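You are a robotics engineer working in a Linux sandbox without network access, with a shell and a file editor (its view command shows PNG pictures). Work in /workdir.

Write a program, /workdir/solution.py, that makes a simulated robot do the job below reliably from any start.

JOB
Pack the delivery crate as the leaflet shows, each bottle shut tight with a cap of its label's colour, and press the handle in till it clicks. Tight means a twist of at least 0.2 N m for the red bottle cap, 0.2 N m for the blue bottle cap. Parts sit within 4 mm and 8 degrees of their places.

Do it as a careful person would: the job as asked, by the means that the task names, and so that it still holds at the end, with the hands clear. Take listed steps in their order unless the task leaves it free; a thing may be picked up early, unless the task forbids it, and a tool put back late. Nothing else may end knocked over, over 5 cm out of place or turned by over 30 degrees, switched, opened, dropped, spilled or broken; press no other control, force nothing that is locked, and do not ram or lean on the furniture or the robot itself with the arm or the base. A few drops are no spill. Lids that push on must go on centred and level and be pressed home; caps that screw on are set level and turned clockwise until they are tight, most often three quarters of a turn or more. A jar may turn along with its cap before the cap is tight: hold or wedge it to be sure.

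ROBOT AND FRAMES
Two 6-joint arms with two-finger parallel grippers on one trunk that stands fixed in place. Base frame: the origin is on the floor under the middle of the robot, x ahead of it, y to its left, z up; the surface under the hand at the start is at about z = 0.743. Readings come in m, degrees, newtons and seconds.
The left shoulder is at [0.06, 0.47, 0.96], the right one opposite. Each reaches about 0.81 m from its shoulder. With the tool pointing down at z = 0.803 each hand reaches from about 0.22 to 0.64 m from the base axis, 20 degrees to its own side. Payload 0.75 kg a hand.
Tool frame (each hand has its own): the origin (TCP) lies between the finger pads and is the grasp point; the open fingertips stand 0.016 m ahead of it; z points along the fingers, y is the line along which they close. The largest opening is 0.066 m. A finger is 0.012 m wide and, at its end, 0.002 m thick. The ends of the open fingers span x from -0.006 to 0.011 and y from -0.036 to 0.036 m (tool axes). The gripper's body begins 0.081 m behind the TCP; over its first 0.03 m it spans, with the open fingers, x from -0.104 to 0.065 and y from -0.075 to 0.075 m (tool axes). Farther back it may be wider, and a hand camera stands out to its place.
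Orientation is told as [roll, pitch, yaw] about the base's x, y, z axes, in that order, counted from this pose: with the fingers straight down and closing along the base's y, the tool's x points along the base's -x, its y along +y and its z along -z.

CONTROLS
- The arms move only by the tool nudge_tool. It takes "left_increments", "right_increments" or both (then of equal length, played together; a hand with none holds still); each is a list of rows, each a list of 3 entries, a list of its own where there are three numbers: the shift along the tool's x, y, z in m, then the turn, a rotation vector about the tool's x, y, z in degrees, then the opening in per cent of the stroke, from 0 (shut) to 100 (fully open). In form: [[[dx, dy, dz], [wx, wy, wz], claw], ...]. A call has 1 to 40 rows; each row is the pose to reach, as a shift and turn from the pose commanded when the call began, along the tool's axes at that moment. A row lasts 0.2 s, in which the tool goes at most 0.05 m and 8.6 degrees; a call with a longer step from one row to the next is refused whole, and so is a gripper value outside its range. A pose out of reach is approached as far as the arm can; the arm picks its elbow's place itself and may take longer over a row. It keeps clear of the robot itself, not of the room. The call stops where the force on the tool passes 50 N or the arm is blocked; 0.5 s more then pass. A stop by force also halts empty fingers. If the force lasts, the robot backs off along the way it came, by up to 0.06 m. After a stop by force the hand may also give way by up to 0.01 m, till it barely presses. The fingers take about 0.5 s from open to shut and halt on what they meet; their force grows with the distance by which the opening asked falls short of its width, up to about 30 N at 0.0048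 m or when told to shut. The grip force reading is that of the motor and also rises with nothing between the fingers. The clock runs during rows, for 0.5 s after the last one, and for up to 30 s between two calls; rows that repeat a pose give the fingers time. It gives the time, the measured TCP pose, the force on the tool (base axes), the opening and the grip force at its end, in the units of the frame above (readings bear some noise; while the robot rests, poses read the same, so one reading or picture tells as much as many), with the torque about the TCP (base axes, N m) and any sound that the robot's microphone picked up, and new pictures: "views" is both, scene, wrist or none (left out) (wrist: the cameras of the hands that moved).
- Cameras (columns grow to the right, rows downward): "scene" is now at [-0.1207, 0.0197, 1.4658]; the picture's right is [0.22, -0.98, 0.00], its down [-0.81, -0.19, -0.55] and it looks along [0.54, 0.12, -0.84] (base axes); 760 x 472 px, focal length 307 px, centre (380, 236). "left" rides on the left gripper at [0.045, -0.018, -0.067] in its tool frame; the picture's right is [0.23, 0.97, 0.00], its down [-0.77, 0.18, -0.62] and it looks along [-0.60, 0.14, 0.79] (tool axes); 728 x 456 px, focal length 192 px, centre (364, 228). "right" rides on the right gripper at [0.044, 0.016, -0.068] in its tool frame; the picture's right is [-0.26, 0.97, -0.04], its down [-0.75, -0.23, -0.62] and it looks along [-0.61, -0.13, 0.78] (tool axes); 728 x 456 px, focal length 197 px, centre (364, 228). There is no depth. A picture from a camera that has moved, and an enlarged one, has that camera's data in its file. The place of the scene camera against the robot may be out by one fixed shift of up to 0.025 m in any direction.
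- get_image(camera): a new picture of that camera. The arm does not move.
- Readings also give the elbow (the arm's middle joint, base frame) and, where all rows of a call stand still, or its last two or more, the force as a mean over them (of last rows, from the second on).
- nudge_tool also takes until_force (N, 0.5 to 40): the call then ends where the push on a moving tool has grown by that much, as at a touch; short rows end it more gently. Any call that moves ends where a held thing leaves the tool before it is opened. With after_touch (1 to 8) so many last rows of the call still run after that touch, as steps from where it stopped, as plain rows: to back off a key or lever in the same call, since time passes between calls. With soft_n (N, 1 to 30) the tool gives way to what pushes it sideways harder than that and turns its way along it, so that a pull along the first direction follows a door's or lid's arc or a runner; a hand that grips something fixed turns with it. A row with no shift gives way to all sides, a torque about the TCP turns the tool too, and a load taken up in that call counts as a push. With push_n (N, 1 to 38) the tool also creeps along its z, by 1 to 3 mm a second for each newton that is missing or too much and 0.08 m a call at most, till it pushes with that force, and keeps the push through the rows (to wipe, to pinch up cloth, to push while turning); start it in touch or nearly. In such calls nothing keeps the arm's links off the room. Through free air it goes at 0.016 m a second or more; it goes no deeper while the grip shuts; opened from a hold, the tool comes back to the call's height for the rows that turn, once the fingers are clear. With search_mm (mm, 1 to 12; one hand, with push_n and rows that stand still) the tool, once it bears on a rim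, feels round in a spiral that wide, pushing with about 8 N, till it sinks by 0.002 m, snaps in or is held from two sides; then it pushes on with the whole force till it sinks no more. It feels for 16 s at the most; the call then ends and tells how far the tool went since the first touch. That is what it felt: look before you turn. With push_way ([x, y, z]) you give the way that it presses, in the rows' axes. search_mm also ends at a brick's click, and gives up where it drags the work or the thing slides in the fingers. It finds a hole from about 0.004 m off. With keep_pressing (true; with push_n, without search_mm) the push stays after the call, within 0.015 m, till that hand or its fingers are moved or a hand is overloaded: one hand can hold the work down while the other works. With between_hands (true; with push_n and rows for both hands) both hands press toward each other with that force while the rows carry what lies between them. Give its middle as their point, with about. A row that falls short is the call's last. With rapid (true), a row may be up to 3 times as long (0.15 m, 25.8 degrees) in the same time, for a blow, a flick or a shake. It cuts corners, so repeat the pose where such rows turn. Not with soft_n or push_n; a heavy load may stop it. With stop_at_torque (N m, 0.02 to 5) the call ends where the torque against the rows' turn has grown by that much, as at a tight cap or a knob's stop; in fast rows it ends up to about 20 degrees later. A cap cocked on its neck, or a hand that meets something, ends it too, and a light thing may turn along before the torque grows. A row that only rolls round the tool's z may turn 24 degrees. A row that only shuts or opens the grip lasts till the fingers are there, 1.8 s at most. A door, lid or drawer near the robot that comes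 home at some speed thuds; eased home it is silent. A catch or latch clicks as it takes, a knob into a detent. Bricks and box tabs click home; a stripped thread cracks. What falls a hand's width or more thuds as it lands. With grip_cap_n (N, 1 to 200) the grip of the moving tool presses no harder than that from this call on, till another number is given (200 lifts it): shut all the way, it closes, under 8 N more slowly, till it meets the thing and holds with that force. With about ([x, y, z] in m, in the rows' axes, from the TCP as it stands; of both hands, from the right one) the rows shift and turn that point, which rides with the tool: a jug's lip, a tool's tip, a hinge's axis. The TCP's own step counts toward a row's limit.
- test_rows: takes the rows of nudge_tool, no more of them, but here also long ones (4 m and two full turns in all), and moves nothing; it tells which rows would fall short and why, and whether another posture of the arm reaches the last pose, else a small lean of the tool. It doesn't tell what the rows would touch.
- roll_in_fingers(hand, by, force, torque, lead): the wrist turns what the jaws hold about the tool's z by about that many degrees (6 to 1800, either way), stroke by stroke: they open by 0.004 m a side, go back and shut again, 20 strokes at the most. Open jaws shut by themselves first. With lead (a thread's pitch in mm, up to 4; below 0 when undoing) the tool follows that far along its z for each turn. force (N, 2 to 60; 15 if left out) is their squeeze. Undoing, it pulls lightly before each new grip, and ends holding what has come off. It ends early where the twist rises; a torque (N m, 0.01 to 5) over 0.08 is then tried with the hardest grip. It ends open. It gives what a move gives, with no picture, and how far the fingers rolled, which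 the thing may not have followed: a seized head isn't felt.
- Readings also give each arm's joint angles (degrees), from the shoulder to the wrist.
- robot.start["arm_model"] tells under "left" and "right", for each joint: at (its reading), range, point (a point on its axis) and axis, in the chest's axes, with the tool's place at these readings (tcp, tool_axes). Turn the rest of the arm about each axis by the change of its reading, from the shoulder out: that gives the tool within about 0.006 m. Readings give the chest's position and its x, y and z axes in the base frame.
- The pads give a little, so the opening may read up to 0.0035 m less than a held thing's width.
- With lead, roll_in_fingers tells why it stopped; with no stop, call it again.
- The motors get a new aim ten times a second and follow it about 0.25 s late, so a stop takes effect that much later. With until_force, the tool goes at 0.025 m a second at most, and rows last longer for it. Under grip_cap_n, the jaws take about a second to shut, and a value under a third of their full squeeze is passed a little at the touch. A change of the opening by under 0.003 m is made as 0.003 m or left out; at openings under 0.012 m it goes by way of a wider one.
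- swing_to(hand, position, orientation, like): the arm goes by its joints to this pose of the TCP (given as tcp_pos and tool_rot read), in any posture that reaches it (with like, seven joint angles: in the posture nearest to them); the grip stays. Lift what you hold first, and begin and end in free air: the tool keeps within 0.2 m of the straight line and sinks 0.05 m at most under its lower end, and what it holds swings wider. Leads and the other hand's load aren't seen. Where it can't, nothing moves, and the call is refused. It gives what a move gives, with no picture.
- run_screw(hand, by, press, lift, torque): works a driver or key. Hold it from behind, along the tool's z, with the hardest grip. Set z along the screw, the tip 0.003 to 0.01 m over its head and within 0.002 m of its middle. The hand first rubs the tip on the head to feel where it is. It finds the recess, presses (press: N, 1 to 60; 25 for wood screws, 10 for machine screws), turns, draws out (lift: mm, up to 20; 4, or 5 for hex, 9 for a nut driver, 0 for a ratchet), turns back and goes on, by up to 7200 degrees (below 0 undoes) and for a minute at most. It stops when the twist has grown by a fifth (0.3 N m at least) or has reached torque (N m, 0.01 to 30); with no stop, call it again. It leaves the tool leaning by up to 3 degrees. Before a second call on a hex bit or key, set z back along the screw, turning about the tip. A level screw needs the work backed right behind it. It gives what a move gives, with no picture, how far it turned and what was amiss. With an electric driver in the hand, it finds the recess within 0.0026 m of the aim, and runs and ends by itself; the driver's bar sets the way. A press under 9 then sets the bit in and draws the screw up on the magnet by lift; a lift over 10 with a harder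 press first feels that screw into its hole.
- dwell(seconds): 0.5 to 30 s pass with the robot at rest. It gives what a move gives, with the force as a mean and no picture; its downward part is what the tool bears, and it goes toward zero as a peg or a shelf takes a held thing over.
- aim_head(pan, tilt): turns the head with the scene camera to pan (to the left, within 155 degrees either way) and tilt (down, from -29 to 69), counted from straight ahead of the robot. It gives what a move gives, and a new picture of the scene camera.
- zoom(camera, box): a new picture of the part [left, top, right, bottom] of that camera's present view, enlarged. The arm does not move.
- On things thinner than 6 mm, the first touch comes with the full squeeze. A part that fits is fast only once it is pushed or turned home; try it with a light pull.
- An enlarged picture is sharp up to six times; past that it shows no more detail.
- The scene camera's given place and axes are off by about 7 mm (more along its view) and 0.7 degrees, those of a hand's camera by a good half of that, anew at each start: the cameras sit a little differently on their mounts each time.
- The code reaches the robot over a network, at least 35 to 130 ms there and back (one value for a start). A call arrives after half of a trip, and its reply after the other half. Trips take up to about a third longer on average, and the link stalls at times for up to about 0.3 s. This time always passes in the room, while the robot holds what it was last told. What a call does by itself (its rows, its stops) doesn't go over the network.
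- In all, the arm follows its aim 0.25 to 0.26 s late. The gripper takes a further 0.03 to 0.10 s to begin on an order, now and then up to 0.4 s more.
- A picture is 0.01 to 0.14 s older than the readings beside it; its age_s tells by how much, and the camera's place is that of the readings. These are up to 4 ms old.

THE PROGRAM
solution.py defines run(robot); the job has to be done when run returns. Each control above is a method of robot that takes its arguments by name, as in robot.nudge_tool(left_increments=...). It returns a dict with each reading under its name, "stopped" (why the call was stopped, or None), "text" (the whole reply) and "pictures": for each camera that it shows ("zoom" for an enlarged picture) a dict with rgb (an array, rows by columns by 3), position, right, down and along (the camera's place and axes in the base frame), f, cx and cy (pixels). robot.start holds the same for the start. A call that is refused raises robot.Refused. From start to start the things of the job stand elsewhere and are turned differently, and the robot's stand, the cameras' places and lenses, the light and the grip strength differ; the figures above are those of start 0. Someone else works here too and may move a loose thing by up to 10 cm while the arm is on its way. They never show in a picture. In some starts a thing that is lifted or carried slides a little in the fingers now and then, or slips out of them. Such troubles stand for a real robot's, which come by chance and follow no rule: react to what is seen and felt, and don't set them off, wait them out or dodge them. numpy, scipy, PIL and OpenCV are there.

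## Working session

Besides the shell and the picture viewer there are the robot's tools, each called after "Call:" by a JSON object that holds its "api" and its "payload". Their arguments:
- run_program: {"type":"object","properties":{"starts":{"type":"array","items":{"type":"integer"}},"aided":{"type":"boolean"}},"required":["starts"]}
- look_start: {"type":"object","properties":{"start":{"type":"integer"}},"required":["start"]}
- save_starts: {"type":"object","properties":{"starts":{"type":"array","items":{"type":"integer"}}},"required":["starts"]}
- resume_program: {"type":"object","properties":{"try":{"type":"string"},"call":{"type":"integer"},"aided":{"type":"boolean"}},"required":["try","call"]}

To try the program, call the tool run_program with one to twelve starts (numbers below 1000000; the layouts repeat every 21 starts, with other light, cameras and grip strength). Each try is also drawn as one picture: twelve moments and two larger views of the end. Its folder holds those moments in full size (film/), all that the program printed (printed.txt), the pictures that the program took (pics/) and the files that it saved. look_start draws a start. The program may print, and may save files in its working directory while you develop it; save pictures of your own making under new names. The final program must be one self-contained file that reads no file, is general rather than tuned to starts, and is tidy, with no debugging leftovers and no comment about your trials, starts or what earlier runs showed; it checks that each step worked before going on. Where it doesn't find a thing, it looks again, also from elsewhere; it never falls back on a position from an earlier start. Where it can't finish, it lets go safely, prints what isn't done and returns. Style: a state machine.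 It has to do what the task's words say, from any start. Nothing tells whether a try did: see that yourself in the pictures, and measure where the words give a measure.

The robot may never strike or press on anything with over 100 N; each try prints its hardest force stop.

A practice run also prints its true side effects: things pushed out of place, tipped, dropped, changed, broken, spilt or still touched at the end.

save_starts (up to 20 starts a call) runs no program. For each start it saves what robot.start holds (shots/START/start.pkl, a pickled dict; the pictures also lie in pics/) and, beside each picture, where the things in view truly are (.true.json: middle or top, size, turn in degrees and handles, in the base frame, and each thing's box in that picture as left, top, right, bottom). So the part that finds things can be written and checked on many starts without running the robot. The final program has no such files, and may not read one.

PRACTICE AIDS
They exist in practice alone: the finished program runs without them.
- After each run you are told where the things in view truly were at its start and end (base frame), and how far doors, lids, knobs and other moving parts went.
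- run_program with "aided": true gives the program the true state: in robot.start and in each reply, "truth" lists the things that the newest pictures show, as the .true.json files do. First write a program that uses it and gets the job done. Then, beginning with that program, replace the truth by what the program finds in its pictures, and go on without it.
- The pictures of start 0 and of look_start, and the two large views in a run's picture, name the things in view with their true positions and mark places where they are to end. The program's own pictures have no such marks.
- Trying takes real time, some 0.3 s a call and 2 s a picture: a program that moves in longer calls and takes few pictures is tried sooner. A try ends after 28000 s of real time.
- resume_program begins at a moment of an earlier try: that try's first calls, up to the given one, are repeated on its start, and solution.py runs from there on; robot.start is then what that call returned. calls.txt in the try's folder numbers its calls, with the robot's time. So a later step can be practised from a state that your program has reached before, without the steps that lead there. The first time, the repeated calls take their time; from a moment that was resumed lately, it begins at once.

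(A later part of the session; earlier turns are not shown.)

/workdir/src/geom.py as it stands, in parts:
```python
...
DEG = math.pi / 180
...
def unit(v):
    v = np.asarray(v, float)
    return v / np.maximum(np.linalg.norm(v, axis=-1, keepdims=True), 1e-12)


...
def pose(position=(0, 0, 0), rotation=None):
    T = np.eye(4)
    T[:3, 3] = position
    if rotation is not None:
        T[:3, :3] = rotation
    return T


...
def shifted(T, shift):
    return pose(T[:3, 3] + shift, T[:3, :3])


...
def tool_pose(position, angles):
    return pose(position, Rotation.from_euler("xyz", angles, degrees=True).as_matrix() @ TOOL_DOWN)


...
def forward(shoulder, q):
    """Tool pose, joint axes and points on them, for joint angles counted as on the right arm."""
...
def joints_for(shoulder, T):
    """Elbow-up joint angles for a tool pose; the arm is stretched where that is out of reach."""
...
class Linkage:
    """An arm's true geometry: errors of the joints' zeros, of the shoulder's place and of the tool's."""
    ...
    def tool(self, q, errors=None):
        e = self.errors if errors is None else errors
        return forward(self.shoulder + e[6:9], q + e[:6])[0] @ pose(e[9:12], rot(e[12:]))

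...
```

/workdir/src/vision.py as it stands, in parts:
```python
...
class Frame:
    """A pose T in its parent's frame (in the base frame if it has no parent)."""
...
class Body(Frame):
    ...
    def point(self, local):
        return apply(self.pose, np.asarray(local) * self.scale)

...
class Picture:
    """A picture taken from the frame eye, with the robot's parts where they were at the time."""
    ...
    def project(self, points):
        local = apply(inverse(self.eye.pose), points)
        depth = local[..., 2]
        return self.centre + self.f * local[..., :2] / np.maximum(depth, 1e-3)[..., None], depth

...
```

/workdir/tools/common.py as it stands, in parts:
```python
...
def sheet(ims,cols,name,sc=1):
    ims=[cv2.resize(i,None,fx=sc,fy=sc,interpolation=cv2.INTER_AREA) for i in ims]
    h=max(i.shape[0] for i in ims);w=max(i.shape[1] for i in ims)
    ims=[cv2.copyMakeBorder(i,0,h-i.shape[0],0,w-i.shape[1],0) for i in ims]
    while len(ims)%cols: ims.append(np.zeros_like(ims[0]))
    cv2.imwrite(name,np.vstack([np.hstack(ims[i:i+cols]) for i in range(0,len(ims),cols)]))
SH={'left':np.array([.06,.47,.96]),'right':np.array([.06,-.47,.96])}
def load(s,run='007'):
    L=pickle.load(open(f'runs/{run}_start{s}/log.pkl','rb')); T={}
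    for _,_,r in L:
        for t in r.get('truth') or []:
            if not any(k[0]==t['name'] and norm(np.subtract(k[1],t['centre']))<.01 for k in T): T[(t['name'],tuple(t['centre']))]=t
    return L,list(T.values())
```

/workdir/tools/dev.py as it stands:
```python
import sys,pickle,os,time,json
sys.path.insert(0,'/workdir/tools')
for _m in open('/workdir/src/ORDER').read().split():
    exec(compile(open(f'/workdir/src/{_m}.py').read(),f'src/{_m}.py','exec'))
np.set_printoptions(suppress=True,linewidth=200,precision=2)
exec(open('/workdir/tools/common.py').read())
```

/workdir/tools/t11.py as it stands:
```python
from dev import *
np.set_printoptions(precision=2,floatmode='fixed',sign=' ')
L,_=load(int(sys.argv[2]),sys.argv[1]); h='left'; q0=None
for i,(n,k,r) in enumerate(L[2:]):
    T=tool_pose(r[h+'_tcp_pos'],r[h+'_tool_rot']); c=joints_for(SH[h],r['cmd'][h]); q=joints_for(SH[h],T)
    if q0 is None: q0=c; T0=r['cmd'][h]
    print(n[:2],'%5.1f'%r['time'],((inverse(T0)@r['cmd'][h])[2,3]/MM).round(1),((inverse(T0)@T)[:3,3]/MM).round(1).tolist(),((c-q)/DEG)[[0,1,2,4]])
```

Call:
{"api": "run_program", "payload": {"starts": [0], "aided": true}}

```text
start 0: the program ran to its end; ended at 72 s after 56 calls; force stops 0; side effects: none; picture: runs/010_start0/film.png
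truly, at the start (base frame, m): long divider middle [0.394, 0.232, 0.775], turned -102.0 degrees; short divider middle [0.354, 0.241, 0.775], turned 78.0 degrees; ice pack middle [0.482, 0.37, 0.792], turned -169.0 degrees; short divider middle [0.314, 0.249, 0.775], turned -102.0 degrees; ice pack middle [0.618, 0.081, 0.792], turned -132.0 degrees; black coffee bottle middle [0.655, 0.202, 0.814], turned -157.0 degrees; black coffee bottle middle [0.603, 0.273, 0.814], turned -136.0 degrees; milk coffee bottle middle [0.663, -0.086, 0.814], turned 57.0 degrees; milk coffee bottle middle [0.534, -0.224, 0.814], turned 103.0 degrees; red bottle cap middle [0.541, 0.193, 0.752], turned -50.0 degrees; red bottle cap middle [0.357, 0.447, 0.752], turned -148.0 degrees; blue bottle cap middle [0.37, -0.092, 0.752], turned -2.0 degrees; blue bottle cap middle [0.345, -0.036, 0.752], turned -106.0 degrees; carrying handle middle [0.393, -0.231, 0.754], turned -95.0 degrees; delivery crate middle [0.481, 0.056, 0.777], turned -91.0 degrees; slotted stand middle [0.354, 0.241, 0.754], turned -102.0 degrees
truly, at the end (base frame, m): long divider middle [0.394, 0.232, 0.775], turned -102.0 degrees; short divider middle [0.354, 0.241, 0.775], turned 78.0 degrees; ice pack middle [0.482, 0.37, 0.792], turned -169.0 degrees; short divider middle [0.314, 0.249, 0.775], turned -102.0 degrees; ice pack middle [0.618, 0.081, 0.792], turned -132.0 degrees; black coffee bottle middle [0.655, 0.202, 0.814], turned -157.0 degrees; black coffee bottle middle [0.603, 0.273, 0.814], turned -136.0 degrees; milk coffee bottle middle [0.663, -0.086, 0.814], turned 57.0 degrees; milk coffee bottle middle [0.534, -0.224, 0.814], turned 103.0 degrees; red bottle cap middle [0.541, 0.193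, 0.752], turned -50.0 degrees; red bottle cap middle [0.357, 0.447, 0.752], turned -148.0 degrees; blue bottle cap middle [0.37, -0.092, 0.752], turned -2.0 degrees; blue bottle cap middle [0.345, -0.036, 0.752], turned -106.0 degrees; carrying handle middle [0.393, -0.231, 0.754], turned -95.0 degrees; delivery crate middle [0.481, 0.056, 0.777], turned -91.0 degrees; slotted stand middle [0.354, 0.241, 0.754], turned -102.0 degrees
real 27.495782375335693
```

```bash
cd /workdir && python3 tools/t11.py 010 0
```

```text
sw   4.2 0.0 [4.9, 0.9, 9.3] [-0.11 -0.48 -0.98 -0.25]
nu   5.2 0.0 [4.5, 0.9, 9.3] [-0.11 -0.49 -0.95 -0.16]
nu   6.3 0.0 [4.5, 0.9, 9.3] [-0.11 -0.49 -0.95 -0.16]
nu   7.3 0.0 [4.5, 0.9, 9.3] [-0.11 -0.49 -0.95 -0.16]
nu   8.3 0.0 [4.5, 0.9, 9.3] [-0.11 -0.49 -0.95 -0.16]
nu   9.3 0.0 [4.5, 0.9, 9.3] [-0.11 -0.49 -0.95 -0.16]
nu  10.3 0.0 [4.5, 0.9, 9.3] [-0.11 -0.49 -0.95 -0.16]
nu  11.3 1.0 [4.2, 0.9, 9.8] [-0.11 -0.55 -0.75 -0.30]
nu  12.3 2.0 [3.0, 0.7, 9.8] [-0.08 -0.57 -0.52 -0.21]
nu  13.4 3.0 [2.4, 0.7, 9.8] [-0.08 -0.51 -0.42 -0.16]
nu  14.4 4.0 [2.3, 0.8, 10.8] [-0.10 -0.55 -0.36 -0.19]
nu  15.4 5.0 [1.5, 0.6, 11.0] [-0.08 -0.55 -0.20 -0.15]
nu  16.4 6.0 [1.1, 0.6, 11.1] [-0.08 -0.55 -0.03 -0.22]
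nu  17.4 7.0 [1.4, 0.8, 12.8] [-0.10 -0.49 -0.28 -0.04]
nu  18.4 8.0 [1.1, 0.8, 12.8] [-0.10 -0.53 -0.01 -0.26]
nu  19.5 9.0 [0.8, 1.0, 13.8] [-0.11 -0.51 -0.03 -0.15]
nu  20.5 10.0 [0.4, 0.8, 15.0] [-0.09 -0.72  0.29 -0.37]
nu  21.5 11.0 [0.7, 0.8, 16.8] [-0.10 -0.67  0.04 -0.17]
nu  22.5 12.0 [1.0, 0.8, 18.6] [-0.10 -0.71 -0.04 -0.15]
nu  23.5 13.0 [0.6, 0.8, 18.6] [-0.10 -0.62 -0.01 -0.07]
nu  24.5 13.0 [0.6, 0.8, 18.6] [-0.10 -0.62 -0.01 -0.07]
nu  25.5 13.0 [0.6, 0.8, 18.6] [-0.10 -0.62 -0.01 -0.07]
nu  26.6 13.0 [0.6, 0.8, 18.6] [-0.10 -0.62 -0.01 -0.07]
nu  27.6 13.0 [0.6, 0.8, 18.6] [-0.10 -0.62 -0.01 -0.07]
nu  28.6 13.2 [1.1, 0.9, 19.3] [-0.11 -0.60 -0.14 -0.06]
nu  29.6 13.4 [1.1, 0.9, 19.3] [-0.11 -0.59 -0.11 -0.10]
nu  30.7 13.6 [1.1, 0.9, 19.3] [-0.11 -0.59 -0.08 -0.13]
nu  31.7 13.8 [1.0, 0.8, 19.5] [-0.10 -0.60 -0.05 -0.14]
nu  32.8 14.0 [1.0, 0.8, 19.5] [-0.10 -0.60 -0.02 -0.18]
nu  33.8 14.2 [1.0, 0.8, 19.5] [-0.10 -0.59  0.00 -0.21]
nu  34.8 14.4 [1.0, 0.8, 19.5] [-0.10 -0.59  0.03 -0.25]
nu  36.8 15.0 [1.3, 0.8, 21.5] [-0.09 -0.63 -0.16 -0.11]
nu  38.8 16.0 [1.3, 0.8, 21.5] [-0.09 -0.60 -0.02 -0.28]
nu  40.8 17.0 [1.1, 0.8, 21.7] [-0.09 -0.56  0.07 -0.31]
nu  42.8 18.0 [1.7, 0.8, 23.5] [-0.10 -0.44 -0.30 -0.06]
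nu  44.9 19.0 [1.4, 0.8, 23.5] [-0.10 -0.39 -0.19 -0.12]
nu  46.9 20.0 [0.9, 0.9, 24.8] [-0.11 -0.52 -0.02 -0.16]
nu  48.9 21.0 [0.5, 0.9, 26.8] [-0.11 -0.66  0.03 -0.07]
nu  50.9 22.0 [0.4, 0.9, 27.9] [-0.11 -0.78  0.22 -0.24]
nu  52.7 23.0 [2.0, 1.0, 31.1] [-0.12 -0.74 -0.29 -0.07]
nu  54.5 24.0 [1.7, 1.0, 31.1] [-0.12 -0.68 -0.19 -0.13]
nu  56.3 25.0 [1.3, 1.1, 31.9] [-0.12 -0.68 -0.15 -0.07]
nu  58.1 26.0 [0.9, 1.1, 32.2] [-0.12 -0.67 -0.03 -0.10]
nu  59.9 27.0 [1.7, 1.0, 33.6] [-0.11 -0.59 -0.25 -0.06]
nu  61.8 28.0 [1.4, 1.0, 33.9] [-0.11 -0.55 -0.18 -0.07]
nu  63.6 29.0 [1.1, 1.0, 34.3] [-0.11 -0.59  0.01 -0.21]
nu  65.4 30.0 [0.8, 1.0, 34.4] [-0.11 -0.54  0.09 -0.25]
sw  66.2 31.0 [1.1, 0.8, 36.5] [-0.10 -0.61 -0.01 -0.18]
sw  67.0 32.0 [0.8, 0.8, 36.9] [-0.10 -0.57  0.04 -0.17]
sw  67.9 33.0 [1.6, 1.1, 38.6] [-0.12 -0.50 -0.21 -0.09]
sw  68.7 34.0 [1.4, 1.0, 39.1] [-0.11 -0.45 -0.20 -0.05]
sw  69.5 35.0 [1.2, 0.9, 39.9] [-0.11 -0.49 -0.09 -0.12]
sw  70.3 36.0 [1.1, 1.1, 41.0] [-0.13 -0.52 -0.07 -0.11]
sw  71.1 37.0 [0.8, 0.8, 41.9] [-0.10 -0.58  0.06 -0.18]
sw  71.9 38.0 [1.5, 0.9, 43.6] [-0.11 -0.55 -0.13 -0.12]
```

```bash
cd /workdir; cat > tools/t12.py <<'EOF'
from dev import *
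np.set_printoptions(precision=2,floatmode='fixed',sign=' ')
def tau(sh,q):
    T,ax,pts=forward(sh,q); R=T[:3,:3]
    return np.array([sum(m*(np.cross(p-pts[j],-Z*9.81)@ax[j]) for k,(m,p) in enumerate([(0.8,pts[1]*.3+pts[2]*.7),(0.74,pts[2]*.38+pts[3]*.62),(0.75,pts[3]+R[:,2]*.095)]) if [1,2,5][k]>=j) for j in range(6)])
for s in (0,9,4):
  L,_=load(s,'009')
  for h in ('left','right'):
    D=[]
    for i,(n,k,r) in enumerate(L):
        if i>45 and n=='swing_to' and k['hand']==h and i+4<len(L) and L[i+1][0]=='nudge_tool':
            E=[joints_for(SH[h],x[2]['cmd'][h])-joints_for(SH[h],tool_pose(x[2][h+'_tcp_pos'],x[2][h+'_tool_rot'])) for x in L[i+1:i+5]]
            q=joints_for(SH[h],r['cmd'][h]); up,dn=(E[1]+E[2])/2/DEG,(E[0]+E[3])/2/DEG
            D.append((tau(SH[h],q),(up+dn)/2,(up-dn)/2))
            if s==0 and h=='left': print(D[-1][0][[1,2,4]],D[-1][1],D[-1][2])
    D=np.array(D); print(s,h,'sag/tau',[(D[:,1,j]@D[:,0,j]/(D[:,0,j]@D[:,0,j])).round(2).item() for j in (1,2,4)],'half',D[:,2].mean(0),'q1 fit',np.polyfit(D[:,0,1],D[:,2,1],1),'sag1',np.polyfit(D[:,0,1],D[:,1,1],1))
EOF
python3 tools/t12.py
```

```text
[ 3.72  3.33  0.00] [-0.02 -0.63 -0.55  0.11 -0.01 -0.04] [ 0.36  0.47  0.40  0.06  0.13  0.25]
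[ 5.28  3.39  0.00] [ 0.02 -0.83 -0.61 -0.00  0.02  0.01] [ 0.29  0.47  0.36 -0.03  0.04  0.31]
[ 6.63  3.48  0.00] [ 0.02 -0.98 -0.66  0.04  0.11 -0.06] [ 0.30  0.69  0.39  0.06  0.10  0.14]
[ 7.59  3.54  0.00] [-0.02 -1.24 -0.48  0.04 -0.02 -0.02] [ 0.34  0.76  0.38  0.10  0.10  0.19]
[ 8.39  3.56  0.00] [-0.01 -1.41 -0.37 -0.02 -0.05  0.01] [ 0.30  1.09 -0.13  0.13  0.38  0.14]
[ 6.09  3.67  0.35] [ 0.08 -0.93 -0.73 -0.14  0.03  0.20] [ 0.25  0.69  0.41  0.45  0.20 -0.22]
[ 7.97  3.85  0.35] [-0.06 -1.35 -0.59  0.01 -0.33 -0.11] [ 0.31  0.82  0.27  0.01  0.20  0.10]
[ 8.51  3.97  0.49] [ 0.05 -1.40 -0.60 -0.21 -0.23  0.07] [ 0.40  0.93  0.23 -0.17  0.36  0.23]
0 left sag/tau [-0.16, -0.16, -0.45] half [ 0.32  0.74  0.29  0.08  0.19  0.14] q1 fit [ 0.12 -0.04] sag1 [-0.17  0.07]
0 right sag/tau [-0.16, -0.15, -0.37] half [ 0.22  0.68  0.37  0.08  0.15  0.12] q1 fit [ 0.07  0.22] sag1 [-0.14 -0.14]
9 left sag/tau [-0.16, -0.18, -0.43] half [ 0.33  0.71  0.30  0.05  0.13  0.21] q1 fit [ 0.06  0.32] sag1 [-0.14 -0.14]
9 right sag/tau [-0.16, -0.17, -0.44] half [ 0.23  0.69  0.43  0.10  0.12  0.10] q1 fit [ 0.08  0.14] sag1 [-0.15 -0.11]
4 left sag/tau [-0.16, -0.16, -0.43] half [ 0.31  0.70  0.30  0.10  0.15  0.13] q1 fit [ 0.07  0.25] sag1 [-0.14 -0.17]
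4 right sag/tau [-0.16, -0.17, -0.37] half [ 0.29  0.71  0.31  0.11  0.14  0.24] q1 fit [ 0.06  0.27] sag1 [-0.14 -0.14]
```

```bash
cd /workdir
cat > tools/t13.py <<'EOF'
from dev import *
V=pickle.load(open('tmp/views.pkl','rb'))
L,T=load(0,'006'); ims=[]
lk=Linkage(SH['left']); lk.errors[:9]=np.r_[np.array([-0.7,0.1,-0.3,2.5,0.7,-1.6])*DEG,.0006,-.0024,-.0011]
cam=Frame(V[0]['scene']); h='left'
def wire(im,p,bodies):
    for b in bodies:
        for so in b.shape.solids:
            for a_,b_,n1,n2 in so.edges:
                px=p.project(b.point([a_,b_]))[0].round().astype(int); cv2.line(im,tuple(px[0]),tuple(px[1]),(0,255,0))
for i,(n,k,r) in enumerate(L):
    if 'left_tcp_pos' in r: last=r
    if n=='zoom' and k['camera']=='scene' and i in (4,5,8,9,12,13,16,17,34):
        q=joints_for(SH[h],tool_pose(last[h+'_tcp_pos'],last[h+'_tool_rot'])); hand=Frame(lk.tool(q))
        _,ax,pts=forward(SH[h],q+lk.errors[:6])
        F=[Body(FINGERS[k],pose([0,k*last[h+'_grip_width']/2,0]),hand) for k in(-1,1)]+[Body(PALM,np.eye(4),hand),Body(LENS_HOUSING,shifted(V[0]['mount'],[-.0026,0,0]),hand)]
        for a,b in ((pts[1],pts[2]),(pts[2],pts[3])):
            z=unit(b-a); F.append(Body(LIMB,pose(a,np.c_[np.cross(ax[1],z),ax[1],z])))
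        p=Picture(r['pictures']['zoom'],cam,1,[]); im=np.clip((p.rgb/255)**.55*300,0,255).astype(np.uint8)[...,::-1].copy(); wire(im,p,F); ims.append(im)
sheet(ims,3,sys.argv[1],.8)
EOF
python3 tools/t13.py tmp/g4.png
```

```text
(no output)
```

View /workdir/tmp/g4.png

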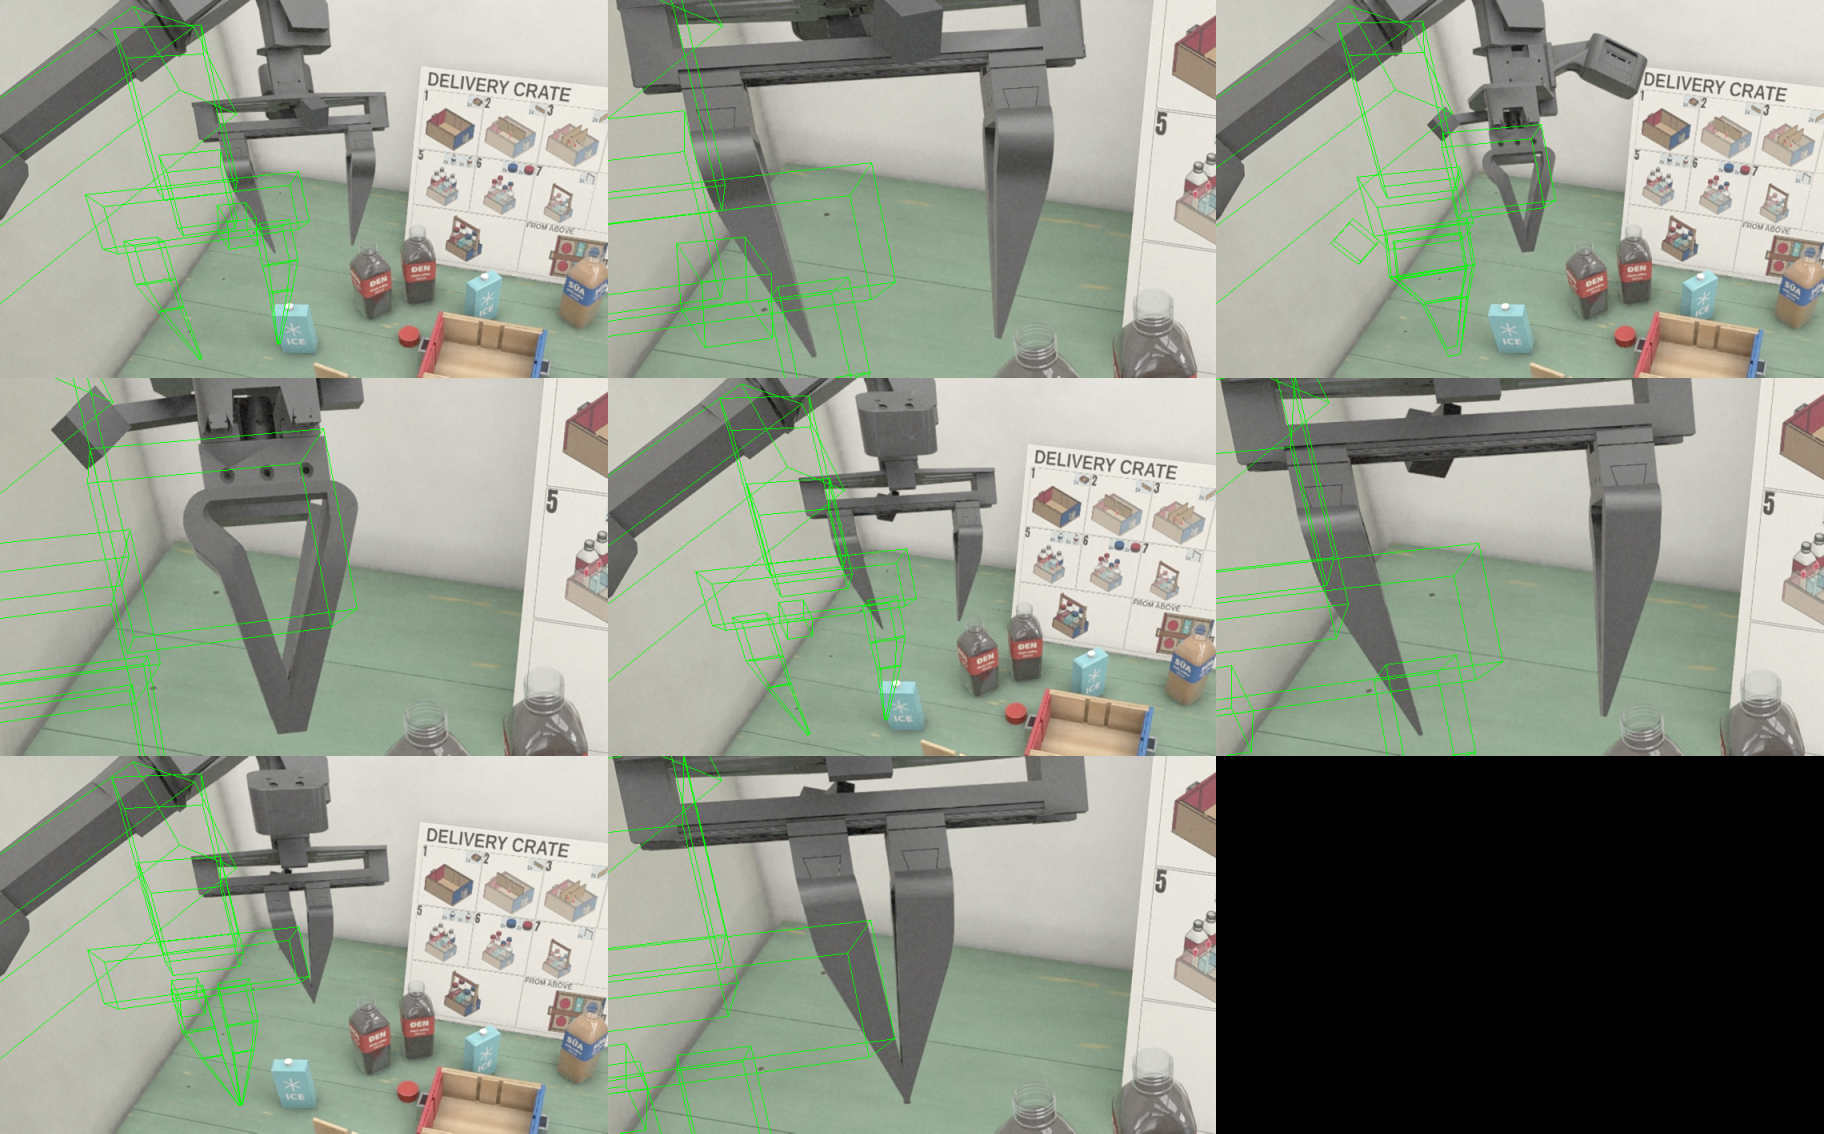

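```bash
cd /workdir && sed -i "s/p=Picture(r\['pictures'\]\['zoom'\],cam,1,\[\])/p=Picture(r['pictures']['zoom'],Frame(nudged(camera_pose(r['pictures']['zoom']),np.array([6.3,-8.9,6.5,.2,-.2,-.1])*loose(MM,DEG))),1,[])/; s/i in (4,5,8,9,12,13,16,17,34)/i in (4,8,9,12,17,34)/" tools/t13.py && python3 tools/t13.py tmp/g5.png
```

```text
(no output)
```

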